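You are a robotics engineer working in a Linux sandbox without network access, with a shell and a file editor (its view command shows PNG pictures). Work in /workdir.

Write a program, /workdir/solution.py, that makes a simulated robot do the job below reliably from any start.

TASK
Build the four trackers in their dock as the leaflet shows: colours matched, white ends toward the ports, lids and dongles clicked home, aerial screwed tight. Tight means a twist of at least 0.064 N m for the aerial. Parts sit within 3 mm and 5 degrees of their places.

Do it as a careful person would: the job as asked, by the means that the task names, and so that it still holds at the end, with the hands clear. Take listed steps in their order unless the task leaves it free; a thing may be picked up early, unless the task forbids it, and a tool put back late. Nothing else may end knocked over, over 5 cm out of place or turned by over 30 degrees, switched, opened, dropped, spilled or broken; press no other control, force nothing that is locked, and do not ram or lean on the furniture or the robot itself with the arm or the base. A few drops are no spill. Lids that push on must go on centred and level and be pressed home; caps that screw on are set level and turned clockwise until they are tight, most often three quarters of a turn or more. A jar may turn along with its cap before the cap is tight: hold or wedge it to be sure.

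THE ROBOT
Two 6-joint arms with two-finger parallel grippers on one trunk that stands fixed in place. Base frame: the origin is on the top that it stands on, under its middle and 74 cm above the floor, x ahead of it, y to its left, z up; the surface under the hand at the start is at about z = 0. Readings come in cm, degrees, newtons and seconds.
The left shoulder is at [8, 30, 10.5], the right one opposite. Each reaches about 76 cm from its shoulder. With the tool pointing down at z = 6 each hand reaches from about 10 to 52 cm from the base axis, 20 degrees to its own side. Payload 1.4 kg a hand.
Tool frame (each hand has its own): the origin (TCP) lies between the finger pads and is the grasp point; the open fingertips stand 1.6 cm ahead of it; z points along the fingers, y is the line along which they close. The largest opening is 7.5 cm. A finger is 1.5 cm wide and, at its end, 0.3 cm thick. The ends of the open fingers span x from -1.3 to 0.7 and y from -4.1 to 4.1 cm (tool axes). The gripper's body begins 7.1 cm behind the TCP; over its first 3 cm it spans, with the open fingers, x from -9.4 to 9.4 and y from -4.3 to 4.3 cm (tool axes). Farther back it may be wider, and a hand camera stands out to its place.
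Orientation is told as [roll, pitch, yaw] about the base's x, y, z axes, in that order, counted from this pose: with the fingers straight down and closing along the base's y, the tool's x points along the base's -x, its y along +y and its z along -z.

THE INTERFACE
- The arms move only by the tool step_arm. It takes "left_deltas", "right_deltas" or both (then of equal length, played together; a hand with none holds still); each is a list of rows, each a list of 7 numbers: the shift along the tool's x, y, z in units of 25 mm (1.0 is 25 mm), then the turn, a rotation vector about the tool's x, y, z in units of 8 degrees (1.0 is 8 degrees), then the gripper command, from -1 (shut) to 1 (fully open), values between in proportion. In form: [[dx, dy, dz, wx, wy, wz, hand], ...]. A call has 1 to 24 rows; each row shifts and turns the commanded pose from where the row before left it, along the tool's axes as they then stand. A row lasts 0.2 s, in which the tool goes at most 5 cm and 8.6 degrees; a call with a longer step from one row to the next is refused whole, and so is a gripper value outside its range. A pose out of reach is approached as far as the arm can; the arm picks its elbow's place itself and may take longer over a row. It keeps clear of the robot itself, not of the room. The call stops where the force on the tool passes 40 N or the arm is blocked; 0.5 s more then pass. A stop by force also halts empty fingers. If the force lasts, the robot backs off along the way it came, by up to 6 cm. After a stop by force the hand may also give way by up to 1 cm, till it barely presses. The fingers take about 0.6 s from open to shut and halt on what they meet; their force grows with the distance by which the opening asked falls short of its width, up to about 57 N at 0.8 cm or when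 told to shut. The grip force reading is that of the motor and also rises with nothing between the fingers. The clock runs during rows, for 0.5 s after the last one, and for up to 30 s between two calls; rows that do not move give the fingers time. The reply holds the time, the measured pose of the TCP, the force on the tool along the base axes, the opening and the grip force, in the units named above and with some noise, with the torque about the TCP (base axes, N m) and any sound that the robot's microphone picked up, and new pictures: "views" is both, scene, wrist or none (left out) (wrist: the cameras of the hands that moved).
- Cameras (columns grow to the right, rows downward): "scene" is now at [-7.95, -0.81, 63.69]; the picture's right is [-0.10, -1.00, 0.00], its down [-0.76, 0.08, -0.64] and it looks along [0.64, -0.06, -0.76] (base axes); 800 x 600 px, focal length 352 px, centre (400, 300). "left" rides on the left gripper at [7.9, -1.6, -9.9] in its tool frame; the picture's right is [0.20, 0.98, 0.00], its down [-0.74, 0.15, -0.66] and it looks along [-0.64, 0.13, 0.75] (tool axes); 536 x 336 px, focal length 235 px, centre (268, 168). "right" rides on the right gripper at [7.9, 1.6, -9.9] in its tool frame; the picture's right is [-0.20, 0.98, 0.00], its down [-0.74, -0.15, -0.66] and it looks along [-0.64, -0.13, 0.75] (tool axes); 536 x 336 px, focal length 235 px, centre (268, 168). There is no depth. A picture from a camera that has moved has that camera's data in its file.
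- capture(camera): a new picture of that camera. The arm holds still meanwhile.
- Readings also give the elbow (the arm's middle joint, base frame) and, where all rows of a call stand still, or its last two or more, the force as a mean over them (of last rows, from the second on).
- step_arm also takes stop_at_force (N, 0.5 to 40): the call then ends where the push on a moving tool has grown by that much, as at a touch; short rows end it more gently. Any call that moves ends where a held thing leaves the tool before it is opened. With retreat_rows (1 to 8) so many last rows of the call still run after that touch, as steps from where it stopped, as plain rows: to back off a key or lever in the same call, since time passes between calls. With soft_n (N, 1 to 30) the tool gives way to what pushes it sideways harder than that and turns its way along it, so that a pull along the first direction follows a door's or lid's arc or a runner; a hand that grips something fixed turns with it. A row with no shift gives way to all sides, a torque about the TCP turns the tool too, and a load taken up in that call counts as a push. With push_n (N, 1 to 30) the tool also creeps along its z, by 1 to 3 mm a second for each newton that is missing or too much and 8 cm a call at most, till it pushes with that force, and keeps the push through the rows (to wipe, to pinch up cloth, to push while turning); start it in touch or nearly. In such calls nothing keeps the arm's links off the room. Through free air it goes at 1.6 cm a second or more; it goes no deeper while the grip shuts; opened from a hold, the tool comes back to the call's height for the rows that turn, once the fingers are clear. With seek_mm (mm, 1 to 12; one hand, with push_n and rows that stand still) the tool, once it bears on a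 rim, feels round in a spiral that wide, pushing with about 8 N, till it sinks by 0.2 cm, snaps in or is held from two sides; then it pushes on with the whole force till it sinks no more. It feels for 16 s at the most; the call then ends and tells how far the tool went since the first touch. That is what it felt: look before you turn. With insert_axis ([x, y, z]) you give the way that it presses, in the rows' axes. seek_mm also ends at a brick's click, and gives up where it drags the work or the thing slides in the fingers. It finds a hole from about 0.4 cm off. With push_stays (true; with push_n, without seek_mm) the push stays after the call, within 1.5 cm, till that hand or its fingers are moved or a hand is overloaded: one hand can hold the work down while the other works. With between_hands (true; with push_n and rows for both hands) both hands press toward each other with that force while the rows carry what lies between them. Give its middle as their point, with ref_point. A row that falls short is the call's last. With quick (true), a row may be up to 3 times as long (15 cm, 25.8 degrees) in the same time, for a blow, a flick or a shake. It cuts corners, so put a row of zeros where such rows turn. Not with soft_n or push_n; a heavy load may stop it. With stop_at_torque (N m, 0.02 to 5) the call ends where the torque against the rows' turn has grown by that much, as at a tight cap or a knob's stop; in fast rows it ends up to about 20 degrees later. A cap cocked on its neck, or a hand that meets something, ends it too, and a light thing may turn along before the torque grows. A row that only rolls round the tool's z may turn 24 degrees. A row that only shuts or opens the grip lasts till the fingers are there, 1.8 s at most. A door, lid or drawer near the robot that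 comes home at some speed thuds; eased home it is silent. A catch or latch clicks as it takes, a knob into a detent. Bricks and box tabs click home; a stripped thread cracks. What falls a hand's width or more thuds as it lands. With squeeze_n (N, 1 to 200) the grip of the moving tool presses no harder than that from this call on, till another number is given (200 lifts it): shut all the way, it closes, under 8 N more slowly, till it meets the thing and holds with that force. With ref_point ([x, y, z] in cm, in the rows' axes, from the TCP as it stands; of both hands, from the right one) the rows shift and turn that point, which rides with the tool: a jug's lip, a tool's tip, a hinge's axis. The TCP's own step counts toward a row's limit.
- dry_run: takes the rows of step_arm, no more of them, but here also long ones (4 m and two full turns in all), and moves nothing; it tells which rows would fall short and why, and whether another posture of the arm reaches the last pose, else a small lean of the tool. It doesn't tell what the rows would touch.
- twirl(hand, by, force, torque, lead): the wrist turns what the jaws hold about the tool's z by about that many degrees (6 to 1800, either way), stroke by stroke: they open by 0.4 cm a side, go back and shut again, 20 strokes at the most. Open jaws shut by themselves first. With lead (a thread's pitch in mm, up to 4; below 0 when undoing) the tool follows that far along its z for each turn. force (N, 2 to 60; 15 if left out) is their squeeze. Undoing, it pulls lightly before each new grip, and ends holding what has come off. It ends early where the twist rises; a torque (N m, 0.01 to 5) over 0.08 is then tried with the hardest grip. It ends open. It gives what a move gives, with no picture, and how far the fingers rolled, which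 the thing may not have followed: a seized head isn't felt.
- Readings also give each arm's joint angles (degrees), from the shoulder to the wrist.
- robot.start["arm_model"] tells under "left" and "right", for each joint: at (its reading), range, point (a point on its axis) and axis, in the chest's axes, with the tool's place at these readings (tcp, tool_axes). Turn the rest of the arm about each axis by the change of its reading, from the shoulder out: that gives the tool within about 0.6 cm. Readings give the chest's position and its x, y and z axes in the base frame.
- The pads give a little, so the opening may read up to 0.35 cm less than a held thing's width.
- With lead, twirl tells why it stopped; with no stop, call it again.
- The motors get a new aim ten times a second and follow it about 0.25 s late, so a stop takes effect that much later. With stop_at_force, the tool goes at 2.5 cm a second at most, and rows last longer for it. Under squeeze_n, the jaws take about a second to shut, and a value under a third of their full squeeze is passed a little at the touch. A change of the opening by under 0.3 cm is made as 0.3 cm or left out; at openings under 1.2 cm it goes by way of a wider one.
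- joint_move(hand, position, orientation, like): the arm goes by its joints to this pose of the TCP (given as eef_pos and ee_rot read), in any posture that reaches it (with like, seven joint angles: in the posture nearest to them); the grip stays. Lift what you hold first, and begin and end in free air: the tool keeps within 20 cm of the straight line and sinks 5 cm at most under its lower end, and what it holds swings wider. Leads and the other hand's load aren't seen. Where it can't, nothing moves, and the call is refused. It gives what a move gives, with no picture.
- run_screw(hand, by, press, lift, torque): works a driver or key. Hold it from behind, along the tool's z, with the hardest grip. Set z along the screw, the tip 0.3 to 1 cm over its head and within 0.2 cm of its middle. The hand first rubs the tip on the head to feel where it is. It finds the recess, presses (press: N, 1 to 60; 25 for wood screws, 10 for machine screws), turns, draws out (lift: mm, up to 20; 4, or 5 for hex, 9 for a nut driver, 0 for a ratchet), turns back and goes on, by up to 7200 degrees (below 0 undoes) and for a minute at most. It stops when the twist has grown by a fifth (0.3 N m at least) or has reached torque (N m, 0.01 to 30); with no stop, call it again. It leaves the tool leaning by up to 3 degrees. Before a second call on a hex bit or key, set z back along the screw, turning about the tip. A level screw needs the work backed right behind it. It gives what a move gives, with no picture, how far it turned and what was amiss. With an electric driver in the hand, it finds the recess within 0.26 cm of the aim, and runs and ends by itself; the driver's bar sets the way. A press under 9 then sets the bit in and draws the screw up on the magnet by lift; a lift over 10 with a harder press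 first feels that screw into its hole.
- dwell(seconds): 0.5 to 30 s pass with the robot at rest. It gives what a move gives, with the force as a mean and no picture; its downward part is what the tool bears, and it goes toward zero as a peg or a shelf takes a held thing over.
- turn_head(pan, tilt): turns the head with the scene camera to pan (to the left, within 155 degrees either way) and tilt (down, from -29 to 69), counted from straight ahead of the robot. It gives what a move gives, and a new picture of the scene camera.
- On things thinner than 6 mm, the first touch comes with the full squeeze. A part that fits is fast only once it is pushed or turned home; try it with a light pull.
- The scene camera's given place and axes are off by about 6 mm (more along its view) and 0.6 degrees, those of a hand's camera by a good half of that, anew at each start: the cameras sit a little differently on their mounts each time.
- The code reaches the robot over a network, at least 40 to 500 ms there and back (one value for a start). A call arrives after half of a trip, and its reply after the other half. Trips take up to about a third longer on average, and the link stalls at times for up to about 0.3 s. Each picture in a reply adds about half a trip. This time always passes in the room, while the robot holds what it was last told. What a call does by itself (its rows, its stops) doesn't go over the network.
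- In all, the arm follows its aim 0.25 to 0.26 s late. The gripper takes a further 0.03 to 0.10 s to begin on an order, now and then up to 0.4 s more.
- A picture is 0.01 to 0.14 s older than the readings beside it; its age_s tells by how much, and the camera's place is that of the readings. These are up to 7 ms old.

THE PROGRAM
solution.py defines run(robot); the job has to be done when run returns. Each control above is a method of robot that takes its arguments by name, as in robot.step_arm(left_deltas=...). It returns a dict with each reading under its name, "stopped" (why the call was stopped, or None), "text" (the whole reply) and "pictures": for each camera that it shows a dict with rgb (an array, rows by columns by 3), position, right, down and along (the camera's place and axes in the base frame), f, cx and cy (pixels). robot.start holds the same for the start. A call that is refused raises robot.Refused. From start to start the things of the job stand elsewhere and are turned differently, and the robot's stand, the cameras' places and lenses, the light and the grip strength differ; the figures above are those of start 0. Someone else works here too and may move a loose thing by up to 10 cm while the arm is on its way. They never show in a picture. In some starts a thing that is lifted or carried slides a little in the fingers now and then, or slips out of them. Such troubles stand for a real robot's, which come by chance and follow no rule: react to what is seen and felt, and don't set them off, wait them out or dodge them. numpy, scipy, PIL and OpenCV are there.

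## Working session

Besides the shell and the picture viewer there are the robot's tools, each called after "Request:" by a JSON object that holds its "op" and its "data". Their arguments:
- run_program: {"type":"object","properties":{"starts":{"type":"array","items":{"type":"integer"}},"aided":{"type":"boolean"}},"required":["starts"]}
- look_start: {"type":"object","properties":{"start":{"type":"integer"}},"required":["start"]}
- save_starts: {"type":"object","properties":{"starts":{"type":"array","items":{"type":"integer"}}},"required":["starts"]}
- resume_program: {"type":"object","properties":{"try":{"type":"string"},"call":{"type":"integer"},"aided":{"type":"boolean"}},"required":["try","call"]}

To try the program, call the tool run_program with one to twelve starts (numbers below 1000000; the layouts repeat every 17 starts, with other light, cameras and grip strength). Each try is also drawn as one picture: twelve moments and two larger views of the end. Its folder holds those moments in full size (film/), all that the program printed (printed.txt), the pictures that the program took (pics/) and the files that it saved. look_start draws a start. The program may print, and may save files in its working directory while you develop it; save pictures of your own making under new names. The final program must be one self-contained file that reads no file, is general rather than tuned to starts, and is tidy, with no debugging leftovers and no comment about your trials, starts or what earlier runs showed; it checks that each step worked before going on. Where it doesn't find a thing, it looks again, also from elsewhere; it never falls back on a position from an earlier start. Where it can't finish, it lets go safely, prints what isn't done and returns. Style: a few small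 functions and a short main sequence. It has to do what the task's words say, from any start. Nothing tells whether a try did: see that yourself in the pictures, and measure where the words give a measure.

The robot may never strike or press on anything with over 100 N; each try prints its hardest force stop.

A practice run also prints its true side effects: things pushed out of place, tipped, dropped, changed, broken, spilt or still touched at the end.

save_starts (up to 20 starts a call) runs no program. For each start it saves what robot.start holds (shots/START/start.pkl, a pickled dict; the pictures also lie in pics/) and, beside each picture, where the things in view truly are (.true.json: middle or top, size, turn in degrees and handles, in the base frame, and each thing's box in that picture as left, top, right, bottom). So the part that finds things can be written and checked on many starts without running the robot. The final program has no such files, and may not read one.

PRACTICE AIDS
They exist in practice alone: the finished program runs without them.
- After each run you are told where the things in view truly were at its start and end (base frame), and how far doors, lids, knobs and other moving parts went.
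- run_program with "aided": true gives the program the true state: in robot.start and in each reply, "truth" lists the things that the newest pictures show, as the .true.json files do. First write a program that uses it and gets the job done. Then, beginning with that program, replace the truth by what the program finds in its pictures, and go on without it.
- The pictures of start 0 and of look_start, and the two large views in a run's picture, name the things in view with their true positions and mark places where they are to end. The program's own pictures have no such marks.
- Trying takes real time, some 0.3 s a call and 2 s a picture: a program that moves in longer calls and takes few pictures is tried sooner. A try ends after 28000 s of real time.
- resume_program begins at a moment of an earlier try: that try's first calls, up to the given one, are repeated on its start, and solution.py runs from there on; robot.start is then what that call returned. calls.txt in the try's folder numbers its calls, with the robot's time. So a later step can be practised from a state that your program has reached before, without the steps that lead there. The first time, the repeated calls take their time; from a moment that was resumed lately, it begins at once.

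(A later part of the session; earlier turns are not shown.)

```bash
cd /workdir && cat src/1_geometry.py src/2_things.py
```

```text
"""Builds the four trackers in their dock, in the leaflet's order: aerial, shells, batteries, lids, dongles.

Lengths are in cm, angles in degrees, forces in N. Poses are 4x4 matrices in the base frame unless said otherwise.
"""
from collections import namedtuple
from itertools import product

import cv2
import numpy as np
from scipy.spatial.transform import Rotation

inv, norm = np.linalg.inv, np.linalg.norm
rng = np.random.default_rng(0)


class Trouble(Exception):
    """A step did not work as planned."""


# ---------------------------------------------------------------- Poses

def shift(x=0., y=0., z=0.):
    T = np.eye(4)
    T[:3, 3] = x, y, z
    return T


def turn(axis, degrees):
    c, s = np.cos(np.radians(degrees)), np.sin(np.radians(degrees))
    i, j = {'x': (1, 2), 'y': (2, 0), 'z': (0, 1)}[axis]
    T = np.eye(4)
    T[i, i], T[i, j], T[j, i], T[j, j] = c, -s, s, c
    return T


def frame(origin, y, z):
    """The pose with these y and z axes."""
    T = shift(*origin)
    T[:3, :3] = np.c_[np.cross(y, z), y, z]
    return T


def pose(v):
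    """The pose of a shift and a rotation vector (radians)."""
    T = shift(*v[:3])
    T[:3, :3] = cv2.Rodrigues(np.array(v[3:], float))[0]
    return T


def vector(T):
    return np.r_[T[:3, 3], Rotation.from_matrix(T[:3, :3]).as_rotvec()]


def apply(T, points):
    return np.asarray(points) @ T[:3, :3].T + T[:3, 3]


def unit(v):
    return v / np.maximum(norm(v, axis=-1, keepdims=True), 1e-9)


def yaw_of(T):
    return np.degrees(np.arctan2(T[1, 0], T[0, 0]))


def apart(A, B):
    """Distance and angle between two poses."""
    v = vector(inv(A) @ B)
    return norm(v[:3]), np.degrees(norm(v[3:]))


def about(point, R):
    return shift(*point) @ R @ shift(*-np.asarray(point, float))


def grid(*axes):
    return np.array(list(product(*axes)), float)


CORNERS = grid(*[(-1, 1)] * 3)


# ---------------------------------------------------------------- The robot's build

SIDE = {'left': 1, 'right': -1}
UPPER, FORE, BEND = 26.4, np.hypot(24.5, 6), np.degrees(np.arctan2(6, 24.5))
LIMITS = np.array([[-140, -88, BEND + 8, -88, 10, -118], [165, 118, 175, 88, 170, 118]])
STIFFNESS = np.array([80, 80, 80, 10, 10, 10.])  # N m per radian
FRICTION = np.array([.24, .55, .35, .27, .4, .35])  # how far each joint trails its command
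PARK = np.array([0, -25, 76, 65, 90, 0.])
DOWN, TIP = turn('y', 180), shift(0, 0, 1.55)
MOUNT = {'left': shift(7.93, -1.655, -9.91) @ turn('x', -10) @ turn('y', -40) @ turn('z', 74.56),
         'right': shift(7.91, 1.655, -9.97) @ turn('x', 10) @ turn('y', -40) @ turn('z', 105.3)}
# A finger's corners in the tool frame, with y counted from its pad.
FINGER = np.array([[.69, .01, 1.547], [.619, .296, 1.481], [.642, .751, -1.172], [.649, 3.061, -6.719],
                   [-.61, -.024, 1.459], [-8.391, .381, -6.885], [.92, .3, -6.7]])


def links(side, q):
    """The frames of the six joints and of the tool."""
    frames = [shift(6, 30 * side, 10.5) @ turn('z', -side * q[0])]
    for offset, axis, angle in (((2, 0, 0), 'y', q[1]), ((0, 0, UPPER), 'y', q[2]), ((-6, 0, 24.5), 'y', q[3]),
                                ((0, 0, 7.4), 'x', side * (90 - q[4])), ((0, 0, 0), 'z', -side * q[5])):
        step = turn(axis, angle)
        step[:3, 3] = offset
        frames.append(frames[-1] @ step)
    return frames + [frames[-1] @ shift(4.4, 0, 16.63)]


def joints(side, T):
    """The joint angles that give this tool pose; out of reach they break LIMITS."""
    wrist = apply(T, [-4.4, 0, -16.63]) - [6, 30 * side, 10.5]
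    swing = np.degrees(np.arctan2(wrist[1], wrist[0]))
    L = turn('z', -swing) @ T
    pitch, lean = np.degrees(np.arctan2(L[0, 2], L[2, 2])) % 360, -np.degrees(np.arcsin(np.clip(L[1, 2], -1, 1)))
    r = np.hypot(*wrist[:2]) - 2 - 7.4 * np.sin(np.radians(pitch))
    z = wrist[2] - 7.4 * np.cos(np.radians(pitch))
    bend = np.arccos(np.clip((r * r + z * z - UPPER ** 2 - FORE ** 2) / (2 * UPPER * FORE), -1, 1))
    shoulder = np.degrees(np.arctan2(r, z) - np.arctan2(FORE * np.sin(bend), UPPER + FORE * np.cos(bend)))
    elbow = np.degrees(bend) + BEND
    roll = yaw_of(turn('x', -lean) @ turn('y', -pitch) @ L)
    return np.array([-side * swing, shoulder, elbow, pitch - shoulder - elbow, 90 - side * lean, -side * roll])


def slack(q):
    """How far a posture is from the joints' limits, and from having the wrist over the base."""
    radius = 2 + np.sin(np.radians(np.cumsum(q[1:4]) - [0, BEND, 0])) @ [UPPER, FORE, 7.4]
    return min((q - LIMITS[0]).min(), (LIMITS[1] - q).min(), 3 * (radius - 4))


def wind_up(side, q, force, point):
    """How far the soft joints must be commanded beyond q to exert a force at a point."""
    F = links(side, q)
    axes = np.array([-side * F[0][:3, 2], F[1][:3, 1], F[2][:3, 1], F[3][:3, 1], -side * F[4][:3, 0], -side * F[5][:3, 2]])
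    levers = (point - np.array([f[:3, 3] for f in F[:6]])) / 100
    return np.degrees((axes * np.cross(levers, force)).sum(1) / STIFFNESS)


def hand_balls(name):
    """Balls (x, y, z, radius, direction in which they open) that stand for a shut hand."""
    balls = []
    for z in (1.45, .7, -.2, -1.2, -2.2, -3.1, -4, -4.9, -5.8, -6.7, -9):
        back, thick = max(-8.4, .93 * z - 2), np.interp(-z, [-1.5, 1.17, 6.7], [.3, .75, 3.06])
        r = np.interp(-z, [-1.5, 7], [.1, .45])
        for x, y, s in product(np.linspace(back + r, .7 - r, 3 + int(-back / 1.4)), (r, thick - r), (1, -1)):
            balls.append([x, s * y, z, r, s])
    balls += [[*p, .5, 0] for p in grid(np.linspace(-9.4, 1, 7), np.linspace(-4.3, 4.3, 6), [-7.2])]
    balls += [[*p, .5, 0] for p in grid([-9.4, -4.2, 1], [-4.3, 0, 4.3], [-10])]
    camera = apply(MOUNT[name], [0, 0, -1])
    balls += [[*p, 1.2, 0] for p in np.linspace([-2, 0, -11], camera, 7)] + [[*camera, 2.5, 0]]
    return np.array(balls + [[-4.4, 0, z, 3.8, 0] for z in (-12, -15, -18)])


def block(T, half, radius=0.):
    """An obstacle: a box, grown by a radius."""
    return np.r_[T[:3, :3].ravel(), T[:3, 3], half, radius]


def capsule(a, b, radius):
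    a, b = np.array(a, float), np.array(b, float)
    z = unit(b - a)
    return block(frame((a + b) / 2, unit(np.cross(z, [.6, .8, .01])), z), [0, 0, norm(b - a) / 2], radius)


def distances(points, blocks):
    """From each point to each obstacle, as an array of obstacles by points."""
    local = (points - blocks[:, None, 9:12]) @ blocks[:, :9].reshape(-1, 3, 3)
    return norm(np.maximum(abs(local) - blocks[:, None, 12:15], 0), axis=2) - blocks[:, 15:]


def outline(obstacle):
    """Points whose hull holds an obstacle."""
    corners = CORNERS * obstacle[12:15] @ obstacle[:9].reshape(3, 3).T + obstacle[9:12]
    return (corners[:, None] + obstacle[15] * unit(grid(*[(-1, 0, 1)] * 3))).reshape(-1, 3)


FOOT = {name: capsule([6, 30 * side, 0], [6, 30 * side, 10.5], 6.7) for name, side in SIDE.items()}
STAND = [capsule([0, 0, 4], [-16, 0, 58], 4.4), capsule([0, 0, 0], [0, 0, 4], 6.2),
         *(block(shift(6, 30 * side, .4), [3.8, 10.2, .5]) for side in (1, -1))]


# ---------------------------------------------------------------- What the things look like

class Prism:
    """An upright prism with rounded corners: 'solid', a 'hole' in those before it, or 'paint' on them."""

    def __init__(self, kind, colour, centre, half, z0, z1, corner=0.):
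        self.kind, self.colour = kind, np.array(colour, float)
        steps = np.linspace(0, np.pi / 2, 6 if corner > .35 else 3)
        angles = (np.arange(4)[:, None] * np.pi / 2 + steps).ravel()
        signs = np.repeat([[1, 1], [-1, 1], [-1, -1], [1, -1]], len(steps), 0)
        ring = centre + signs * (np.array(half) - corner) + corner * np.c_[np.cos(angles), np.sin(angles)]
        ring = ring[norm(ring - np.roll(ring, 1, 0), axis=1) > 1e-6]
        after = np.roll(ring, -1, 0)
        out = unit((after - ring)[:, ::-1] * [1, -1])
        self.normals = np.vstack([np.c_[out, np.zeros(len(out))], [0, 0, 1], [0, 0, -1]])
        self.offsets = np.r_[(out * ring).sum(1), z1, -z0]
        self.lines = [(np.r_[a, z1], np.r_[b, z1]) for a, b in zip(ring, after)]
        if kind != 'paint':
            self.lines += [(np.r_[a, z0], np.r_[b, z0]) for a, b in zip(ring, after)]
            self.lines += [(np.r_[a, z0], np.r_[a, z1]) for a in ring]

    def span(self, eye, rays):
        """Where rays enter and leave the prism."""
        slope = rays @ self.normals.T
        t = (self.offsets - self.normals @ eye) / np.where(abs(slope) < 1e-9, 1e-9, slope)
        return np.where(slope < 0, t, -1e9).max(1), np.where(slope < 0, 1e9, t).min(1)


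class Model:
    def __init__(self, half, *prisms):
        self.half, self.prisms = np.array(half), prisms
        samples = []
        for a, b in (line for prism in prisms for line in prism.lines):
            length = norm(b - a)
            n = int(min(length / .22 + .5, 6 + length))
            samples += [(a + (i + .5) / n * (b - a), (b - a) / length) for i in range(n)]
        self.points, self.tangents = np.array(samples).transpose(1, 0, 2)

    def cast(self, T, eye, rays):
        """The depth and the colour that rays meet."""
        eye, rays = apply(inv(T), eye), rays @ T[:3, :3]
        depth, colour = np.full(len(rays), 1e6), np.ones((len(rays), 3))
        for prism in self.prisms:
            enter, leave = prism.span(eye, rays)
            if prism.kind == 'solid':
                hit = (0 < enter) & (enter < np.minimum(leave, depth))
            else:
                hit = (enter <= depth + 1e-3) & (depth - 1e-3 <= leave)
            depth[hit] = {'solid': enter, 'hole': leave, 'paint': depth}[prism.kind][hit]
            colour[hit] = prism.colour
        return depth, colour


def paint(colour, centre, half, z, corner=0.):
    return Prism('paint', colour, centre, half, z - .01, z, corner)


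def rod(colour, radius, z0, z1):
    return Prism('solid', colour, (0, 0), (radius, radius), z0, z1, radius)


# Colours are relative to the table's.
HUES = {'red': (.78, .2, .2), 'yellow': (1.02, .8, .19), 'green': (.19, .6, .31), 'blue': (.2, .35, .84)}
WHITE, GREY, BLACK, WOOD = (1.06, 1.08, 1.14), (.62, .68, .78), (.19, .2, .22), (.78, .57, .35)
BAYS = {'red': -10.5, 'yellow': -3.5, 'green': 3.5, 'blue': 10.5}
DOCK_TOP, BAY_Y, PORT_Y = 2.5, -2.2, 4.4


def dock_model():
    """The dock's origin is the middle of its top."""
    prisms = [Prism('solid', GREY, (0, 0), (14.46, 6.485), -DOCK_TOP, 0, .5)]
    for colour, x in BAYS.items():
        prisms += [paint(HUES[colour], (x + s * 1.425, PORT_Y), (.37, 1.195), 0) for s in (-1, 1)]
        prisms += [paint(HUES[colour], (x, -5.9), (2.19, .39), 0), paint(WHITE, (x, 1.345), (.815, .267), 0),
                   Prism('hole', BLACK, (x, PORT_Y), (.625, .254), -1, 0)]
    return Model((14.46, 6.485, DOCK_TOP), *prisms)


def part_model(kind, colour):
    """A part's origin is the middle of its box; white ends are toward +y, a dongle's plug toward -z."""
    hue = np.array(HUES.get(colour, BLACK))
    if kind == 'shell':
        return Model((2.18, 2.99, .925), Prism('solid', hue, (0, 0), (2.18, 2.99), -.925, .565, .3),
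                     Prism('solid', hue, (0, 0), (1.83, 2.66), .565, .925, .2),
                     Prism('hole', hue * .6, (0, -.2), (1.555, 2.07), 0, .925),
                     paint(WHITE, (0, 2.265), (1.225, .3), .925), paint((.12, .29, .18), (0, -.2), (1.19, 1.7), 0))
    if kind == 'battery':
        return Model((1.48, 1.98, .785), Prism('solid', (.26, .27, .3), (0, -.44), (1.48, 1.54), -.785, .785),
                     Prism('solid', WHITE, (0, 1.54), (1.48, .44), -.785, .785),
                     paint((.42, .43, .46), (0, -.4), (1.05, .8), .785))
    if kind == 'lid':
        return Model((2.18, 2.98, .705), Prism('solid', BLACK, (0, 0), (2.18, 2.98), -.705, .705, .3),
                     paint((.33, .35, .41), (0, 0), (1.12, 1.12), .705, 1.12), paint(WHITE, (0, 0), (.33, .33), .705, .33))
    if kind == 'dongle':
        return Model((.885, .56, 2.2), Prism('solid', hue, (0, 0), (.885, .56), -1.1, 2.2, .15),
                     Prism('solid', (.62, .64, .68), (0, 0), (.59, .21), -2.2, -1.1))
    if kind == 'aerial':
        return Model((.76, .76, 4.25), rod((.62, .42, .12), .79, -4.25, -3.25), rod(BLACK, .75, -3.25, .35),
                     rod(BLACK, .5, .35, 2.25), rod(BLACK, .44, 2.25, 4.1))
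    return Model((4.65, 7.2, .9), Prism('solid', WOOD, (-2.85, 0), (1.8, 7.2), -.9, .9),
                 Prism('solid', WOOD, (1.8, 0), (2.85, 2), -.9, -.4),
                 *(Prism('hole', BLACK, (-2.85, y), (.65, .28), 0, .9) for y in (-5.4, -1.8, 1.8, 5.4)))


DOCK = dock_model()
STOCK = {('rack', None): 1, ('aerial', None): 1, ('lid', None): 4, ('battery', None): 4,
         **{(kind, colour): 1 for kind in ('shell', 'dongle') for colour in HUES}}
MODELS = {name: part_model(*name) for name in STOCK}
Seat = namedtuple('Seat', [
    'y', 'z',  # the part's place in the dock
    'rest', 'rim',  # how far over its place it rests unpressed, and first meets a rim
    'corner',  # the corner of its foot that finds the rim; below zero, from outside
    'grip', 'spare',  # how far over its foot the fingertips go, and how far they open to let go
    'push', 'turns'])  # the least push that clicks it home, and the turns that leave it the same
SEATS = {'aerial': Seat(PORT_Y, 4.25, .28, 1, (0, 0), 2, 2, 0, range(0, 360, 45)),
         'shell': Seat(BAY_Y, .425, 0, .5, (2.18, 2.99), .8, .7, 0, [0]),
         'battery': Seat(BAY_Y - .2, 1.285, 0, .85, (1.48, 1.98), 1, .7, 0, [0]),
         'lid': Seat(BAY_Y, 1.8, .1, .3, (-1.9, -2.7), .5, .7, 22, [0, 180]),
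         'dongle': Seat(PORT_Y, 1.3, .55, .9, (.6, .22), 3.5, .35, 16, [0, 180])}
# The leaflet's board (origin: the middle of its foot; y runs up it): patches of ink and of blank paper.
BOARD = turn('x', 60)
INK = np.vstack([grid(np.linspace(-18.5, .5, 8), [28.5]), grid([-17.5, -15, -12.5, 3, 5, 7, 13, 15, 17], [18.7]),
                 grid([-17.5, -15, -12.5, 3, 5.5, 8, 13, 15.5, 18], [5.9])])
PAPER = np.vstack([grid([5, 9, 13, 17], [28.5]), grid([-17, -13, -7, -3, 3, 7, 13, 17], [1.8, 14.6]),
                   grid([-17, -13, -7, -3, 3, 7, 13, 17], [22.8]), grid([3, 7, 13, 17], [10])])


def place_of(kind, colour):
    """Where a part belongs, in the dock's frame."""
    return shift(BAYS.get(colour, 0), SEATS[kind].y, SEATS[kind].z)


def twins(kind):
    """Turns of a part that a picture hardly tells apart."""
    if kind == 'battery':
        return [about([0, -.44, 0], turn('z', yaw)) for yaw in (0, 90, 180, 270)]
    return [np.eye(4)] + {'dongle': [about([0, 0, .55], DOWN)], 'shell': [turn('z', 180)]}.get(kind, [])


class Thing:
    def __init__(self, name, T, quality=1.):
        self.name, self.kind, self.model, self.T, self.quality = name, name[0], MODELS[name], T, quality

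    def overlaps(self, other):
        same_sort = (self.kind == 'rack') == (other.kind == 'rack')
        return same_sort and norm(self.T[:2, 3] - other.T[:2, 3]) < .85 * (self.model.half[0] + other.model.half[0])

    def blocks(self):
        T = self.T
        if self.kind == 'aerial':
            return [block(T @ shift(0, 0, -1.9), [0, 0, 1.9], .78), block(T @ shift(0, 0, 2), [0, 0, 1.8], .46)]
        if self.kind == 'rack':
            return [block(T @ shift(-2.85), [1.8, 7.2, .9]), block(T @ shift(1.8, 0, -.65), [2.85, 2, .25])]
        return [block(T, self.model.half)]


def resting_poses(name, tumbled):
    """The ways in which a thing may lie on the table, before it is turned about the vertical."""
    kind, half = name[0], MODELS[name].half
    upright, on_side = shift(z=half[2]), shift(z=half[0]) @ turn('y', 90)
    if kind == 'dongle':
        return [shift(z=half[1]) @ turn('x', 90), on_side]
    if kind == 'aerial':
        return [shift(z=.6) @ upright] + [on_side] * tumbled
    return [upright] + [upright @ DOWN, on_side, on_side @ DOWN] * (tumbled and kind != 'rack')
```

```bash
cd /workdir && cat src/3_vision.py
```

```text
# ---------------------------------------------------------------- Fitting a model to a picture

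def tone(rgb):
    """Colour with its brightness played down, so that shading counts for less than paint."""
    return rgb - .6 * rgb.mean(-1, keepdims=True)


def tint(rgb):
    """Colour as saturation plus a little log brightness; the table's is zero."""
    light = rgb.mean(-1, keepdims=True)
    return (rgb - light) / (light + .12) + .25 * np.log(light + .05)


def sample(image, uv):
    flat = uv.reshape(-1, uv.shape[-2], 2).astype(np.float32)
    return cv2.remap(image, flat, None, cv2.INTER_LINEAR).reshape(uv.shape[:-1] + image.shape[2:])


class Shot:
    """A picture, balanced on the table's colour, with its camera's pose and a mask of what the robot leaves free."""

    def __init__(self, picture, camera, hidden=()):
        self.camera, self.T = camera, camera()
        self.f, self.centre = picture['f'], np.array([picture['cx'], picture['cy']]) - .5
        rgb = picture['rgb'].astype(np.float32)
        self.free = np.zeros(rgb.shape[:2], np.float32)
        self.free[3:-3, 3:-3] = 1
        self.free = self.without(hidden)
        few = rgb[::4, ::4][self.free[::4, ::4] > 0]
        pale = few[few.min(1) >= min(.74, np.median(few.min(1) / (few.max(1) + 1))) * few.max(1)]
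        self.rgb = rgb / np.median(pale[pale.sum(1) >= np.percentile(pale.sum(1), 55)], 0)
        self.tone = tone(self.rgb)

    def pixels(self, points):
        p = apply(inv(self.T), points)
        return p[..., :2] / np.maximum(p[..., 2:], .5) * self.f + self.centre

    def rays(self, uv):
        return unit(np.c_[(uv - self.centre) / self.f, np.ones(len(uv))]) @ self.T[:3, :3].T

    def shows(self, points):
        """The share of these points that is in view."""
        return np.mean(sample(self.free, self.pixels(points)[None])[0] * (apply(inv(self.T), points)[:, 2] > 1))

    def without(self, bodies):
        """The free mask, less the hulls of these sets of points."""
        free = self.free.copy()
        for points in bodies:
            points = points[apply(inv(self.T), points)[:, 2] > .5]
            if len(points):
                hull = cv2.convexHull(self.pixels(points).round().astype(np.int32))
                cv2.fillConvexPoly(free, hull, 0)
                cv2.polylines(free, [hull], True, 0, 5)
        return free


def render(scene, eye, rays):
    depth, colour = np.full(len(rays), 1e5), np.ones((len(rays), 3))
    for model, T in scene:
        d, c = model.cast(T, eye, rays)
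        colour[d < depth], depth = c[d < depth], np.minimum(d, depth)
    return depth, colour


def expected_edges(shot, model, T, others):
    """The model's points that should show as edges, their normals in the picture, and the steps in tone there."""
    eye, points = shot.T[:3, 3], apply(T, model.points)
    uv = shot.pixels(points)
    keep = sample(shot.free, uv[None])[0] > .99
    uv, points = uv[keep], points[keep]
    across = unit(shot.pixels(points + .01 * model.tangents[keep] @ T[:3, :3].T) - uv)[:, ::-1] * [1, -1]
    offsets = np.array([-1.4, -.05, .05, 1.4])[:, None, None]
    depth, colour = render([(model, T), *others], eye, shot.rays((uv + offsets * across).reshape(-1, 2)))
    depth, colour = depth.reshape(4, len(uv)), tone(colour).reshape(4, len(uv), 3)
    step = colour[2] - colour[1]
    size = norm(step, axis=1)
    good = ((abs(depth[1:3].min(0) - norm(points - eye, axis=1)) < .08) & (size > .19)
            & (norm(colour[3] - colour[0] - step, axis=1) < .3 * size))
    return points[good], across[good], step[good]


def find_edges(shot, uv, across, step, reach):
    """Looks across each expected edge for its step; gives where that lies, and whether it was found."""
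    s = np.arange(-reach - 1.25, reach + 1.26, .25)
    line = uv[:, None] + s[:, None] * across[:, None]
    profile = sum(sample(shot.tone, line + k * across[:, None, ::-1] * [1, -1]) for k in (-1, 0, 1)) / 3
    change, s, size = profile[:, 8:] - profile[:, :-8], s[4:-4], norm(step, axis=1)
    rise = (change * unit(step)[:, None]).sum(2)
    merit = np.minimum(rise, size[:, None]) + .1 * rise - .5 * np.sqrt(np.maximum((change ** 2).sum(2) - rise ** 2, 0))
    peak = (rise[:, 1:-1] >= rise[:, 2:]) & (rise[:, 1:-1] > rise[:, :-2]) & (sample(shot.free, line)[:, 5:-5] > .99)
    k, i = np.arange(len(uv)), np.where(peak, merit[:, 1:-1] * (1 - .4 * (s[1:-1] / reach) ** 2), -1).argmax(1) + 1
    window = np.clip(i[:, None] + np.arange(-4, 5), 0, len(s) - 1)
    weight = np.maximum(rise[k[:, None], window] - .6 * rise[k, i][:, None], 1e-9)
    offset = (weight * s[window]).sum(1) / weight.sum(1)
    return uv + offset[:, None] * across, peak[k, i - 1] & (merit[k, i] > .02 + .12 * size)


def doubt(*spread):
    """The covariance of a pose that may be off by so many cm along, and so many degrees about, its axes."""
    return np.diag(np.r_[spread[:3], np.radians(spread[3:])] ** 2)


def sweep(shot, edges, pivot, covariance):
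    """Tries many random moves about a pivot, ever finer; gives the pivot's pose that meets the edges best."""
    points, across, step = (a[::1 + len(a) // 150] for a in edges)
    points, root, best = apply(inv(pivot), points), np.linalg.cholesky(covariance), np.zeros(6)
    for scale, gap, count in ((1.2, 3.5, 2000), (.35, 2.2, 700), (.12, 1.5, 300)):
        draws = np.vstack([best, best + scale * rng.normal(size=(count, 6))])
        moves = draws @ root.T
        moved = points @ Rotation.from_rotvec(moves[:, 3:]).as_matrix().transpose(0, 2, 1) + moves[:, None, :3]
        uv = shot.pixels(apply(pivot, moved))
        change = sample(shot.tone, uv + gap * across) - sample(shot.tone, uv - gap * across)
        merit = np.maximum(1 - norm(change - .85 * step, axis=2) / norm(step, axis=1), 0) * sample(shot.free, uv)
        best = draws[(merit.mean(1) - .002 * (draws ** 2).sum(1)).argmax()]
    return pivot @ pose(root @ best)


def fit(shot, edges_at, T, covariance, pivot=None):
    """Fits a pose near T to the edges in a picture. The covariance is that of the pivot, a frame fixed to it.

    Gives the pose, the share of edges that agree, and the information about the pivot's pose.
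    """
    prior = shift(*T[:3, 3]) if pivot is None else pivot
    pivot, offset, firmness = prior, inv(prior) @ T, inv(covariance)
    for reach in (0, 3.5, 2, 1.5):
        edges = edges_at(pivot @ offset)
        if len(edges[0]) < 6:
            return T, 0., np.zeros((6, 6))
        if not reach:
            pivot = sweep(shot, edges, pivot, covariance)
            continue
        points, across = apply(inv(pivot), edges[0]), edges[1]
        target, found = find_edges(shot, shot.pixels(edges[0]), across, edges[2], reach)
        for scale in np.geomspace(reach / 2, max(.4, reach / 6), 5):
            to_camera = inv(shot.T) @ pivot
            p = apply(to_camera, points)
            miss = ((shot.pixels(apply(pivot, points)) - target) * across).sum(1)
            pull = np.c_[across, -(across * p[:, :2]).sum(1) / p[:, 2]] * shot.f / p[:, 2:] @ to_camera[:3, :3]
            J = np.c_[pull, np.cross(points, pull)]
            weight = found / (1 + (miss / scale) ** 2) ** 2 / (2 * scale) ** 2
            information = J.T * weight @ J
            gradient = J.T @ (weight * miss) + firmness @ vector(inv(prior) @ pivot)
            pivot = pivot @ pose(-np.linalg.solve(information + firmness, gradient))
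    return pivot @ offset, np.mean(found & (abs(miss) < .8)), information


def fit_model(shot, model, T, covariance, others=(), pivot=None):
    return fit(shot, lambda T: expected_edges(shot, model, T, others), T, covariance, pivot)


def resemblance(seen, colour):
    """From 1 down to 0. Pale colours are told by their tinge, since a shadow changes their brightness."""
    light = np.array([seen.mean(), colour.mean()]) + .1
    tinge = (np.array([seen, colour]) + .1) / light[:, None] - 1
    off = norm(tinge[0] - tinge[1]) / (.03 + .04 / light[1] + .4 * norm(tinge[1]))
    return 1 / (1 + off ** 2 + (np.log(light[0] / light[1]) / .6) ** 2)


def likeness(shot, model, T):
    """How well the colours of a model's upper faces agree with the picture, each colour counting the same."""
    above, eye = T[:3, 3] + [0, 0, 1000], shot.T[:3, 3]
    rays = unit(grid(*[np.linspace(-1, 1, 41) * norm(model.half)] * 2, [-1000]))
    depth, colour = model.cast(T, above, rays)
    patches = np.float32(colour.sum(1) * (depth < 1e5)).reshape(41, 41)
    inner = (cv2.morphologyEx(patches, cv2.MORPH_GRADIENT, np.ones((3, 3))).ravel() == 0) & (depth < 1e5)
    points, colour = above + rays[inner] * depth[inner, None], colour[inner]
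    uv = shot.pixels(points)[None]
    free = sample(shot.free, uv)[0] > .99
    shown = free & (abs(model.cast(T, eye, unit(points - eye))[0] - norm(points - eye, axis=1)) < .05)
    seen = sample(shot.rgb, uv)[0]
    marks = [resemblance(np.median(seen[shown & (colour == c).all(1)], 0), c) for c in np.unique(colour[shown], axis=0)]
    return np.mean(marks) * min(1, .3 + free.mean()) if marks else 0.


def recognise(shot, name, T, covariance, others=()):
    """Fits a thing near T, and finds out which way round it lies."""
    model = MODELS[name]
    T, agreed, _ = fit_model(shot, model, T, covariance, others)
    twin = max(twins(name[0]), key=lambda twin: likeness(shot, model, T @ twin))
    if np.trace(twin) < 3.9:
        T, agreed, _ = fit_model(shot, model, T @ twin, doubt(.15, .15, .12, .7, .7, 3), others)
    return Thing(name, T, np.sqrt(agreed) * likeness(shot, model, T))


def camera_mount(picture, name):
    """The hand camera's pose on the tool, from the outline of the open fingers."""
    shot = Shot(picture, shift)
    lines = [(1, 2, .1, .9, 8), (2, 3, .1, .55, 8), (4, 0, .3, .7, 3), (5, 4, .4, .94, 12), (0, 1, .5, .5, 1)]
    points, tangents = np.array([((FINGER[a] + t * (FINGER[b] - FINGER[a]) + [0, 3.75, 0]) * [1, s, 1],
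                                  (FINGER[b] - FINGER[a]) * [s, 1, s])
                                 for s in (-1, 1) for a, b, *span in lines for t in np.linspace(*span)]).transpose(1, 0, 2)

    def edges_at(T):
        across = unit(shot.pixels(apply(T, points + .01 * tangents)) - shot.pixels(apply(T, points)))[:, ::-1] * [1, -1]
        return apply(T, points), across, np.full((len(points), 3), .25)
    T, quality, _ = fit(shot, edges_at, inv(MOUNT[name]), doubt(.2, .2, .45, .18, .18, .18), np.eye(4))
    return inv(T), quality


# ---------------------------------------------------------------- Finding things anywhere in a picture

CELL = .2
PLAN = np.stack(np.meshgrid(np.arange(-26, 82, CELL), np.arange(-86, 86, CELL), [0.], indexing='ij'), -1)[:, :, 0]
PALETTE = {**HUES, 'wood': WOOD, 'dark': (.3, .3, .33), 'table': (1, 1, 1), 'shade': (.72, .72, .72), 'tan': (1, .88, .7)}


class PlanView:
    """A picture laid flat on a level plane, with each cell named after the nearest colour of the palette."""

    def __init__(self, shot, height, hidden=(), region=True):
        self.shot, self.points = shot, PLAN + [0, 0, height]
        uv, ahead = shot.pixels(self.points), (self.points - shot.T[:3, 3]) @ shot.T[:3, 2] > 1
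        self.free = (sample(shot.without(hidden), uv) > .99) & ahead & region
        self.tint, self.label = np.zeros(PLAN.shape, np.float32), np.full(PLAN.shape[:2], -1)
        self.tint[self.free] = seen = tint(sample(shot.rgb, uv)[self.free])
        shades = tint(np.array(list(PALETTE.values())))
        self.label[self.free] = ((shades ** 2).sum(1) - 2 * seen @ shades.T).argmin(1)

    def blobs(self, colour, least, most):
        """The cells of each patch of a colour whose area lies between these bounds."""
        mask = cv2.morphologyEx(np.uint8(self.label == list(PALETTE).index(colour)), cv2.MORPH_OPEN, np.ones((2, 2)))
        _, index, stats, _ = cv2.connectedComponentsWithStats(cv2.morphologyEx(mask, cv2.MORPH_CLOSE, np.ones((3, 3))))
        return [np.argwhere(index[i:i + h, j:j + w] == n) + [i, j]
                for n, (j, i, w, h, area) in enumerate(stats) if n and least < area * CELL ** 2 < most]

    def draw(self, model, T, border=1):
        """How a model would show: the first cell of its window, which cells it covers, and their tints."""
        eye, corners = self.shot.T[:3, 3], apply(T, CORNERS * model.half)
        flat = eye + (corners - eye) * ((self.points[0, 0, 2] - eye[2]) / np.minimum(corners[:, 2:] - eye[2], -3))
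        cells = np.clip((flat - PLAN[0, 0])[:, :2] / CELL, border, np.array(PLAN.shape[:2]) - border - 2).astype(int)
        first, last = cells.min(0) - border, cells.max(0) + border + 2
        points = self.points[first[0]:last[0], first[1]:last[1]]
        depth, colour = model.cast(T, eye, unit(points.reshape(-1, 3) - eye))
        covered = (depth < 1e5).reshape(points.shape[:2])
        return first, covered, tint(colour * .9).reshape(points.shape) * covered[..., None]

    def window(self, first, size):
        return slice(first[0], first[0] + size[0]), slice(first[1], first[1] + size[1])

    def background(self, window):
        bare = self.tint[window][self.label[window] > list(PALETTE).index('dark')]
        return np.median(bare, 0) if len(bare) else np.zeros(3)

    def match(self, model, T, cells):
        """Slides a model over a patch: gives how much of the picture it explains at best, and its pose there."""
        first, covered, tints = self.draw(model, T)
        play = np.maximum((np.ptp(cells, axis=0) - covered.shape) // 2, 0) + 9
        start = np.maximum(first - play, 0)
        window = self.window(start, covered.shape + 2 * play)
        picture = np.dstack([self.tint[window] - self.background(window), np.ones_like(self.free[window])])
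        template = np.dstack([2 * tints, -(tints ** 2).sum(2)])
        gain = cv2.matchTemplate(np.float32(picture * self.free[window][..., None]), np.float32(template), cv2.TM_CCORR)
        best = np.unravel_index(gain.argmax(), gain.shape)
        return gain.max(), shift(*(start + best - first) * CELL) @ T

    def erase(self, model, T):
        first, covered, _ = self.draw(model, T, 3)
        window, near = self.window(first, covered.shape), cv2.dilate(np.uint8(covered), np.ones((5, 5))) > 0
        self.free[window][near], self.label[window][near] = False, -1


def explain(view, cells, names, tumbled):
    """The thing, out of these, that explains a patch best."""
    eye, middle = view.shot.T[:3, 3], view.points[tuple(cells.T)].mean(0)
    found = []
    for name in names:
        for rest in resting_poses(name, tumbled):
            place = eye + (middle - eye) * (rest[2, 3] - eye[2]) / (middle[2] - eye[2])
            yaws = range(0, {'rack': 360, 'aerial': 1 if rest[2, 2] > .9 else 360}.get(name[0], 180), 18)
            tries = [view.match(MODELS[name], shift(*place[:2]) @ turn('z', yaw) @ rest, cells) for yaw in yaws]
            found.append((*max(tries, key=lambda t: t[0]), name))
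    best = max(gain for gain, _, _ in found)
    things = [recognise(view.shot, name, T, doubt(.25, .25, .12, .7, .7, 5)) for gain, T, name in found if gain > .85 * best]
    return max(things, key=lambda thing: thing.quality + .15 * (thing.T[2, 2] > .9), default=None)


def find_things(view, known=(), tumbled=False):
    """The loose things on the table, other than the known ones."""
    for thing in known:
        view.erase(thing.model, thing.T)
    searches = [('wood', 12, 110, [('rack', None)])]
    searches += [(colour, 7, 60, [('shell', colour), ('dongle', colour)]) for colour in HUES]
    searches += [('dark', 4, 110, [('lid', None), ('battery', None), ('aerial', None)])] * 2
    searches += [(colour, 1.5, 14, [('dongle', colour)]) for colour in HUES]
    things, tried = [], set()
    for colour, least, most, names in searches:
        for cells in view.blobs(colour, least, most):
            if (key := (*cells[0], len(cells))) not in tried and view.free[tuple(cells.T)].mean() > .6:
                tried.add(key)
                thing = explain(view, cells, names, tumbled)
                if thing and thing.quality > .45:
                    things.append(thing)
                    view.erase(thing.model, thing.T)
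    return things


def find_dock(shot):
    """Takes each coloured patch for one of the dock's marks, at every heading. Gives a pose and its merit."""
    view = PlanView(shot, DOCK_TOP)
    marks = {colour: [(x, -5.9), (x - 1.425, PORT_Y), (x + 1.425, PORT_Y)] for colour, x in BAYS.items()}
    probes = [(p, HUES[colour]) for colour in BAYS for p in marks[colour] + [(BAYS[colour] + s, -5.9) for s in (-1.4, 1.4)]]
    probes += [(p, GREY) for p in product((-13.6, -7, 0, 7, 13.6), (-5.7, 2))]
    points, wanted = np.array([p for p, _ in probes]), tint(np.array([c for _, c in probes]))
    turns = np.array([turn('z', yaw)[:2, :2].T for yaw in np.arange(0, 360, 1.5)])
    best = np.eye(4), 0.
    for colour in BAYS:
        for cells, mark in product(view.blobs(colour, .6, 8), marks[colour]):
            middle = PLAN[tuple(cells.T)].mean(0)[:2]
            seen = sample(view.tint, (((points - mark) @ turns + middle - PLAN[0, 0, :2]) / CELL)[..., ::-1])
            merit = np.exp(-(norm(seen - wanted, axis=2) / .4) ** 2).mean(1)
            if merit.max() > best[1]:
                best = shift(*middle, DOCK_TOP) @ turn('z', 1.5 * merit.argmax()) @ shift(*-np.array(mark)), merit.max()
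    return best


def find_leaflet(shot):
    """Searches for the leaflet's pattern of ink. Gives the pose of its foot (y points away) and its merit."""
    light = cv2.GaussianBlur(np.log(shot.rgb.mean(2) + .1), (0, 0), 2.5)
    points = apply(BOARD, np.pad(np.vstack([INK, PAPER]), ((0, 0), (0, 1))))
    pattern = unit(np.r_[np.full(len(INK), -1 / len(INK)), np.full(len(PAPER), 1 / len(PAPER))])
    tries = grid(np.arange(14, 68, 1.5), np.arange(-48, 48, 1.5), np.arange(-156, -23, 4))
    for step in (.5, .15, 0):
        merit = np.zeros(len(tries))
        for yaw in np.unique(tries[:, 2]):
            these = tries[:, 2] == yaw
            uv = shot.pixels(apply(turn('z', yaw), points) + (tries[these] * [1, 1, 0])[:, None])
            seen, free = sample(light, uv), sample(shot.free, uv)
            seen = (seen - (seen * free).sum(1, keepdims=True) / (free.sum(1, keepdims=True) + 1e-6)) * free
            merit[these] = seen @ pattern / np.hypot(norm(seen, axis=1), .4)
        best = tries[merit.argmax()]
        tries = best + grid(*[range(-5, 6)] * 3) * [step, step, 2.5 * step]
    return shift(*best[:2]) @ turn('z', best[2]), merit.max()
```

```bash
cd /workdir && cat src/4_arm.py src/5_cell.py
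```

```text
# ---------------------------------------------------------------- An arm

class Arm:
    """One arm, commanded in the joint angles that it reads; `tool` and `solve` link these to its true poses."""

    def __init__(self, cell, name):
        self.cell, self.name, self.side, self.balls = cell, name, SIDE[name], hand_balls(name)
        self.mount = camera_mount(cell.reply['pictures'][name], name)[0]
        self.command, self.opening, self.held = self.reading(), 7.5, None
        self.assume(np.zeros(18))

    def assume(self, error):
        """Takes it that the base, the joints' zeros and the hand are off by this much."""
        self.base, self.zeros, self.flange = about([6, 30 * self.side, 10.5], pose(error[:6])), error[6:12], pose(error[12:])

    def read(self, what):
        return self.cell.reply[f'{self.name}_{what}']

    def reading(self):
        roll, pitch, yaw = self.read('ee_rot')
        return joints(self.side, shift(*self.read('eef_pos')) @ turn('z', yaw) @ turn('y', pitch) @ turn('x', roll) @ DOWN)

    def frames(self, q):
        F = self.base @ np.array(links(self.side, q + self.zeros))
        F[6] = F[6] @ self.flange
        return F

    def tool(self, q=None):
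        return self.frames(self.reading() if q is None else q)[6]

    def solve(self, T, force=None, point=None):
        """The joint angles for a true tool pose, at which the tool is to exert a force at a point."""
        q = joints(self.side, inv(self.base) @ T @ inv(self.flange)) - self.zeros
        return q if force is None else q + wind_up(self.side, q, force, point)

    def over(self, T, height):
        """Joint angles for a height over a pose: straight above it where the arm reaches that, else leaning back."""
        for straight in (height, min(height, 1.7)):
            q = self.solve(shift(z=straight) @ T)
            if slack(q) > 2.5:
                break
        return q - [0, np.degrees((height - straight) / norm(T[:2, 3] - [6, 30 * self.side])), 0, 0, 0, 0]

    def limbs(self, q):
        """The arm as obstacles."""
        F = self.frames(q)
        return [capsule(F[1, :3, 3], F[2, :3, 3], 5), capsule(apply(F[2], [-4, 0, 0]), F[3, :3, 3], 6),
                capsule(F[3, :3, 3], apply(F[6], [-4, 0, -9]), 6), block(F[6] @ shift(0, 0, -5), [9.5, 7, 7], 1)]

    def clearance(self, q, blocks, opening, load=(), floor=0.):
        """The least gap that the arm, with points of a load, keeps from obstacles, the table and its own shoulder."""
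        F = self.frames(q)
        hand = apply(F[6], np.vstack([self.balls[:, :3] + self.balls[:, 4:] * [0, opening / 2, 0], *load]))
        radii = np.r_[self.balls[:, 3], np.zeros(len(load))]
        shoulder = np.array([FOOT[self.name], block(F[1] @ shift(z=UPPER / 2), [0, 0, UPPER / 2], 4.7)])
        near = blocks[distances(apply(F[6], [[0, 0, -7]]), blocks)[:, 0] < 21]
        limb = np.vstack([np.linspace(apply(F[2], [-4, 0, 0]), F[3, :3, 3], 5), F[[2, 4], :3, 3]])
        gaps = distances(hand, np.vstack([shoulder, near])).min(0)
        return min((np.minimum(gaps, hand[:, 2] - floor) - radii).min(), distances(limb, blocks).min() - 4.5)

    def self_clearance(self, q):
        """The gap between the hand and the robot's stand, as the robot reckons it for a command."""
        hand = apply(links(self.side, q)[6], self.balls[:, :3] + self.balls[:, 4:] * [0, self.opening / 2, 0])
        return (distances(hand, np.array([*STAND[:2], *FOOT.values()])) - self.balls[:, 3]).min()

    # Moving

    def play(self, *legs, look=False, lenient=False, **options):
        """Runs straight in the joints through legs, each its end and its least number of rows.

        With `lenient` the move may end early, as when the arm only presses on something.
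        """
        rows = []
        for end, least in legs:
            path = [links(self.side, q)[6] for q in np.linspace(self.command, end, 9)]
            pace = np.max([apart(a, b) for a, b in zip(path, path[1:])], axis=0) * 8 / [3.2, 7]
            path = [links(self.side, q)[6] for q in np.linspace(self.command, end, max(least, int(pace.max()) + 1) + 1)]
            steps = [vector(inv(a) @ b) / ([2.5] * 3 + [np.radians(8)] * 3) for a, b in zip(path, path[1:])]
            rows += [[*step.tolist(), self.opening / 3.75 - 1] for step in steps]
            self.command = end
        while rows:
            views = {'views': 'wrist'} if look and len(rows) <= 24 else {}
            reply = self.cell.call('step_arm', **{f'{self.name}_deltas': rows[:24]}, **views, **options)
            if reply['stopped'] or 'out of reach' in reply['text']:
                self.anchor()
                if lenient:
                    return None
                raise Trouble(f"the {self.name} arm stopped: {reply['stopped'] or 'out of reach'}")
            rows = rows[24:]
        return self.shot() if look else None

    def grip(self, opening, **options):
        self.opening = min(opening, 7.5)
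        return self.play((self.command, 1), **options)

    def anchor(self):
        """Makes the robot's commanded pose agree with `command` again."""
        self.command = self.reading()
        self.cell.call('joint_move', hand=self.name, position=self.read('eef_pos'), orientation=self.read('ee_rot'),
                       like=self.read('joint angles'))

    def route(self, goal, opening, margin):
        """Joint angles that lead to the goal clear of everything, on as low a way as is found."""
        blocks, opening = self.cell.obstacles(self), max(opening, self.opening)
        load = apply(self.held.T, CORNERS * self.held.model.half) if self.held else ()
        ends = np.array([self.command, goal])
        gap = lambda q: self.clearance(q, blocks, opening, load, 1.5)
        least, room = np.array([gap(q) for q in ends]) - .1, min(0, slack(self.command) - .1)

        def clear(a, b):
            path = np.linspace(a, b, int(abs(b - a) @ [.45, .4, .35, .2, .15, .1]) + 2)
            return all(slack(q) > room and gap(q) > min(margin, *(least + .04 * abs(q - ends).max(1)))
                       for q in rng.permutation(path[1:]))

        lifted = [[self.over(self.tool(q), z) for q in ends] for z in (3, 6, 10)]
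        raised = [ends - [0, angle, 0, 0, 0, 0] for angle in (12, 25, 40)]
        folded = [np.c_[ends[:, :1], [PARK[1:]] * 2]]
        choices = [[], *([np.mean(pair, 0)] for pair in lifted), *lifted, *raised, *folded]
        choices += [np.array(pair) + rng.normal(0, [25, 15, 20, 25, 25, 30], (2, 6)) for pair in (raised + folded) * 60]
        for vias in choices:
            path = [self.command, *vias, goal]
            if all(slack(q) > 0 for q in vias) and all(clear(a, b) for a, b in zip(path, path[1:])):
                return path[1:]
        raise Trouble(f'the {self.name} arm found no clear way')

    def travel(self, goal, opening=None, margin=1.5, look=False):
        opening = self.opening if opening is None else min(opening, 7.5)
        path = self.route(goal, opening, margin)
        self.opening = opening
        return self.play(*((q, 2) for q in path), look=look)

    def descent(self, T, lag=None):
        """Legs that come down on a pose always in the same way, so that the joints trail by a known lag; and that lag."""
        aside, q = np.array([.9, 0, 0, 0, 1.2, 1.2]), self.solve(T)
        if lag is None:
            lag = np.clip((q - self.solve(shift(z=1) @ T) - aside) / 2, -FRICTION, FRICTION)
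        above = [self.solve(shift(z=z) @ T) + lag for z in (1.5, .6)]
        return [(above[0] + aside, 2), (above[1], 3), (q + lag, 2)], lag

    def hover(self, T, lag=None):
        """Comes down to a pose in free air; gives the picture from there and a better lag."""
        legs, lag = self.descent(T, lag)
        return self.play(*legs, look=True), lag + .6 * (self.solve(T) - self.reading())

    def land(self, T):
        """Comes down to a pose at which the tool touches nothing, and makes up for what it falls short."""
        self.play(*self.descent(T)[0])
        for _ in range(5):
            miss = (T @ TIP - self.tool() @ TIP)[:3, 3]
            if abs(miss[2]) < .12 and norm(miss) < .3:
                break
            self.play((self.solve(shift(*.8 * miss) @ self.tool(self.command)), 1))

    def rise(self, height, look=False):
        T = self.tool(self.command)
        return self.play(*((self.over(T, z), 2) for z in (min(1.5, height / 2), height)), look=look)

    def shot(self):
        q, width = self.reading(), self.read('width')
        hand = [(FINGER[part] + [0, width / 2, 0]) * [1, s, 1] for s in (-1, 1) for part in ([0, 1, 2, 4, 5, 6], [2, 3, 5, 6])]
        hand.append([[x, y, z] for x, z in ((1, -6.5), (0, -14)) for y in (-6.5, 6.5)])
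        picture = self.cell.reply['pictures'][self.name]
        return Shot(picture, lambda: self.tool(q) @ self.mount, [apply(self.tool(q), part) for part in hand])


# ---------------------------------------------------------------- The robot and what it knows of its surroundings

# How far things may be off at first: the dock (x, y, turn), the head's camera, and each arm's base, zeros and hand.
UNKNOWN = np.r_[3, 3, .05, .5, .5, .9, [.009] * 3,
                np.tile([.3, .3, .3, .015, .015, .005, .5, .7, 1, 1.5, 2.5, 2.5, *[.04] * 3, *[.003] * 3], 2)]
UNEXPLAINED = doubt(.06, .06, .05, .12, .12, .12)
HEAD_AIMS = [(0, 52), (-45, 52), (45, 52), (-100, 69), (100, 69)]
FROM_BASE = norm(abs(PLAN[..., :2] - [6, 0]) - [0, 30], axis=2)


class Cell:
    """Holds the loose things, the fitted ones (in the dock's frame), and a running estimate of all that is UNKNOWN."""

    def __init__(self, robot):
        self.robot, self.reply, self.sounds, self.setbacks = robot, robot.start, '', 0
        self.arms = [Arm(self, name) for name in SIDE]
        self.loose, self.fitted, self.origin, self.leaflet = [], [], None, None
        self.belief, self.variance, self.head = np.zeros(45), np.eye(45), np.eye(4)

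    def call(self, control, **arguments):
        try:
            self.reply = getattr(self.robot, control)(**arguments)
        except self.robot.Refused as refusal:
            raise Trouble(f'{control} was refused: {refusal}')
        self.sounds += str(self.reply.get('heard', ''))
        return self.reply

    def assume(self, belief):
        error = belief * UNKNOWN
        self.dock, self.head = self.origin @ pose([*error[:2], 0, 0, 0, error[2]]), pose(error[3:9])
        for arm, part in zip(self.arms, error[9:].reshape(2, 18)):
            arm.assume(part)

    def assembly(self, dock=None):
        """The parts that are in the dock."""
        return [Thing(thing.name, (self.dock if dock is None else dock) @ thing.T) for thing in self.fitted]

    def furniture(self):
        return [block(self.dock @ shift(z=-DOCK_TOP / 2), DOCK.half * [1, 1, .5]),
                block(self.leaflet @ BOARD @ shift(0, 15.3, -3), [21, 15.3, 3]), *STAND]

    def obstacles(self, arm, but=None):
        """What an arm has to keep clear of while the other one is parked."""
        other = self.arms[arm is self.arms[0]]
        blocks = [b for thing in self.loose + self.assembly() if thing is not but for b in thing.blocks()]
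        wall = block(self.leaflet @ shift(0, 31), [150, 10, 90])
        return np.array(blocks + self.furniture() + other.limbs(PARK) + [FOOT[other.name], wall])

    def body(self, *arms):
        blocks = STAND + list(FOOT.values()) + [limb for arm in arms for limb in arm.limbs(arm.reading())]
        return [outline(b) for b in blocks]

    def whim(self):
        """A random cost, so that what has failed is not tried in just the same way again."""
        return rng.uniform(0, 2 * self.setbacks)

    def park(self, but=None):
        for arm in self.arms:
            if arm is not but and abs(arm.command - PARK).max() > 4:
                arm.travel(PARK)

    # Looking

    def sight_dock(self, shot, others=()):
        """Fits the dock in a picture and learns from it. Gives its pose as the picture has it, or None."""
        def expect(belief):
            self.assume(belief)
            return inv(shot.camera()) @ self.dock

        def linearise(belief):
            moved = [expect(belief + step) for step in 1e-3 * np.eye(45)]
            here = expect(belief)
            return here, np.array([vector(inv(here) @ T) for T in moved]).T / 1e-3

        here, H = linearise(self.belief)
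        shot.T, others = shot.camera(), [(thing.model, thing.T) for thing in [*self.assembly(), *others]]
        prior = 3 * (H @ self.variance @ H.T + UNEXPLAINED) + doubt(.2, .2, .1, .2, .2, .4)
        seen, agreed, information = fit_model(shot, DOCK, self.dock, prior, others, self.dock)
        if agreed < .55:
            return None
        seen, noise, belief = inv(shot.T) @ seen, inv(information + 1e-3 * np.eye(6)) + UNEXPLAINED, self.belief
        for again in (True, False):
            gain = self.variance @ H.T @ inv(H @ self.variance @ H.T + noise)
            belief = self.belief + gain @ (vector(inv(here) @ seen) + H @ (belief - self.belief))
            if again:
                here, H = linearise(belief)
        self.belief, self.variance = belief, self.variance - gain @ H @ self.variance + np.diag([1e-5] * 3 + [1e-4] * 42)
        self.assume(belief)
        shot.T = shot.camera()
        return shot.T @ seen

    def notice(self, shot, reach, tumbled=False):
        """Brings the loose things up to date with a picture, as far from the camera as `reach`."""
        eye, kept, seen = shot.T[:3, 3], [], []
        hidden = [outline(b) for b in self.furniture()[:2]] + [apply(t.T, CORNERS * t.model.half) for t in self.assembly()]
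        for thing in self.loose:
            if norm(thing.T[:3, 3] - eye) > reach or shot.shows(apply(thing.T, thing.model.points)) < .75:
                kept.append(thing)
                continue
            again = recognise(shot, thing.name, thing.T, doubt(.7, .7, .15, 1, 1, 3), self.around(thing))
            seen += [again] * bool(again.quality > .55)
        region = (norm(PLAN - eye, axis=2) < reach) & (FROM_BASE < 72) & (apply(inv(self.leaflet), PLAN)[..., 1] < 20)
        view = PlanView(shot, 1, hidden + self.body(), region)
        self.unseen &= ~view.free
        seen += find_things(view, seen, tumbled)
        self.loose = []
        for thing in sorted(seen + kept, key=lambda thing: -thing.quality - .25 * (thing in seen)):
            if not any(thing.overlaps(other) for other in self.loose):
                self.loose.append(thing)

    def around(self, thing):
        """The models that may hide a thing or show behind it."""
        near = [t for t in self.loose + self.assembly() if t is not thing and norm(t.T[:3, 3] - thing.T[:3, 3]) < 9]
        on_dock = distances(thing.T[None, :3, 3], np.array(self.furniture()[:1]))[0, 0] < 5
        return [(t.model, t.T) for t in near] + [(DOCK, self.dock)] * bool(on_dock)

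    def head_shot(self, pan, tilt):
        picture = self.call('turn_head', pan=pan, tilt=tilt)['pictures']['scene']
        given = pose(vector(frame(picture['position'], unit(picture['down']), unit(picture['along']))))
        return Shot(picture, lambda: given @ self.head, self.body(*self.arms))

    def survey(self, tumbled=False):
        """Looks over the whole table with the head; the arms are parked."""
        shots = [self.head_shot(*aim) for aim in HEAD_AIMS]
        if self.origin is None or all([self.sight_dock(shot) is None for shot in shots[:3]]):
            (dock, merit), shot = max(((find_dock(shot), shot) for shot in shots), key=lambda found: found[0][1])
            if merit < .45:
                raise Trouble('the dock is not to be seen')
            dock = fit_model(shot, DOCK, dock, doubt(.5, .5, .6, .6, .6, 1.5))[0]
            self.origin = shift(*dock[:2, 3], DOCK_TOP) @ turn('z', yaw_of(dock))
            self.belief[:3], self.variance[:3], self.variance[:, :3] = 0, 0, 0
            self.variance[:3, :3] = np.eye(3)
            for shot in shots[:3]:
                self.sight_dock(shot)
        for shot in shots:
            shot.T = shot.camera()
        self.leaflet = max((find_leaflet(shot) for shot in shots[:3]), key=lambda found: found[1])[0]
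        self.unseen = np.ones(PLAN.shape[:2], bool)
        for shot in shots:
            self.notice(shot, 115, tumbled)

    def viewpoints(self, arm, target, margin):
        """Some postures from which a hand's camera has a point in view."""
        blocks, found = self.obstacles(arm), []
        for _ in range(2500):
            R = turn('z', rng.uniform(0, 360)) @ DOWN @ turn('y', rng.normal(0, 16)) @ turn('x', rng.normal(0, 13))
            camera = R @ arm.mount
            ray = camera[:3, :3] @ [rng.uniform(-.5, .5), rng.uniform(-.45, 0), 1]
            T = shift(*target + ray * rng.uniform(15, 22) / min(ray[2], -.01) - camera[:3, 3]) @ R
            q = arm.solve(T)
            if unit(ray)[2] < -.4 and slack(q) > 5 and arm.clearance(q, blocks, 7.5, floor=1.5) > margin:
                found.append(q)
            if len(found) == 25:
                break
        return sorted(found, key=lambda q: norm(arm.tool(q)[:3, 3] - target))[:15]

    def calibrate(self, arm):
        """Shows the dock to a hand's camera from several sides."""
        self.park(but=arm)
        been, sighted = [], 0
        for _ in range(12):
            margin = 3 if sighted < 2 else 2
            choices = self.viewpoints(arm, apply(self.dock, [rng.uniform(-8, 8), 0, 0]), margin)
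            if choices:
                been.append(max(choices, key=lambda q: min((norm(q - other) for other in been), default=0)))
                sighted += self.sight_dock(arm.travel(been[-1], margin=margin, look=True)) is not None
            if sighted == 6:
                return
        if sighted < 3:
            raise Trouble(f'the {arm.name} hand cannot see the dock')

    def explore(self):
        """Looks with a hand at the likeliest place that no picture has shown."""
        bare = distances(PLAN[::5, ::5].reshape(-1, 3), np.array(self.furniture() + list(FOOT.values()))).min(0) > 1.5
        likely = bare.reshape(FROM_BASE[::5, ::5].shape) * np.exp(-(norm(PLAN[::5, ::5] - [30, 0, 0], axis=2) / 35) ** 2)
        likely *= self.unseen[::5, ::5] & (apply(inv(self.leaflet), PLAN[::5, ::5])[..., 1] < 0)
        likely *= cv2.blur(np.float32(likely > 0), (5, 5)) ** 2
        target = PLAN[::5, ::5].reshape(-1, 3)[likely.argmax()]
        self.unseen &= norm(PLAN - target, axis=2) > 4
        for arm in sorted(self.arms, key=lambda arm: -arm.side * target[1]):
            for q in self.viewpoints(arm, target, 2.5)[:1]:
                self.park(but=arm)
                return self.notice(arm.travel(q, 7.5, look=True), 38, tumbled=True)

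    def find(self, name):
        """The loose things of this name. If none is known, looks again, and from elsewhere."""
        for search in range(10):
            found = [thing for thing in self.loose if thing.name == name]
            if found:
                return found
            if search:
                self.explore()
            else:
                self.park()
                self.survey(tumbled=True)
        raise Trouble('it is not to be found')
```

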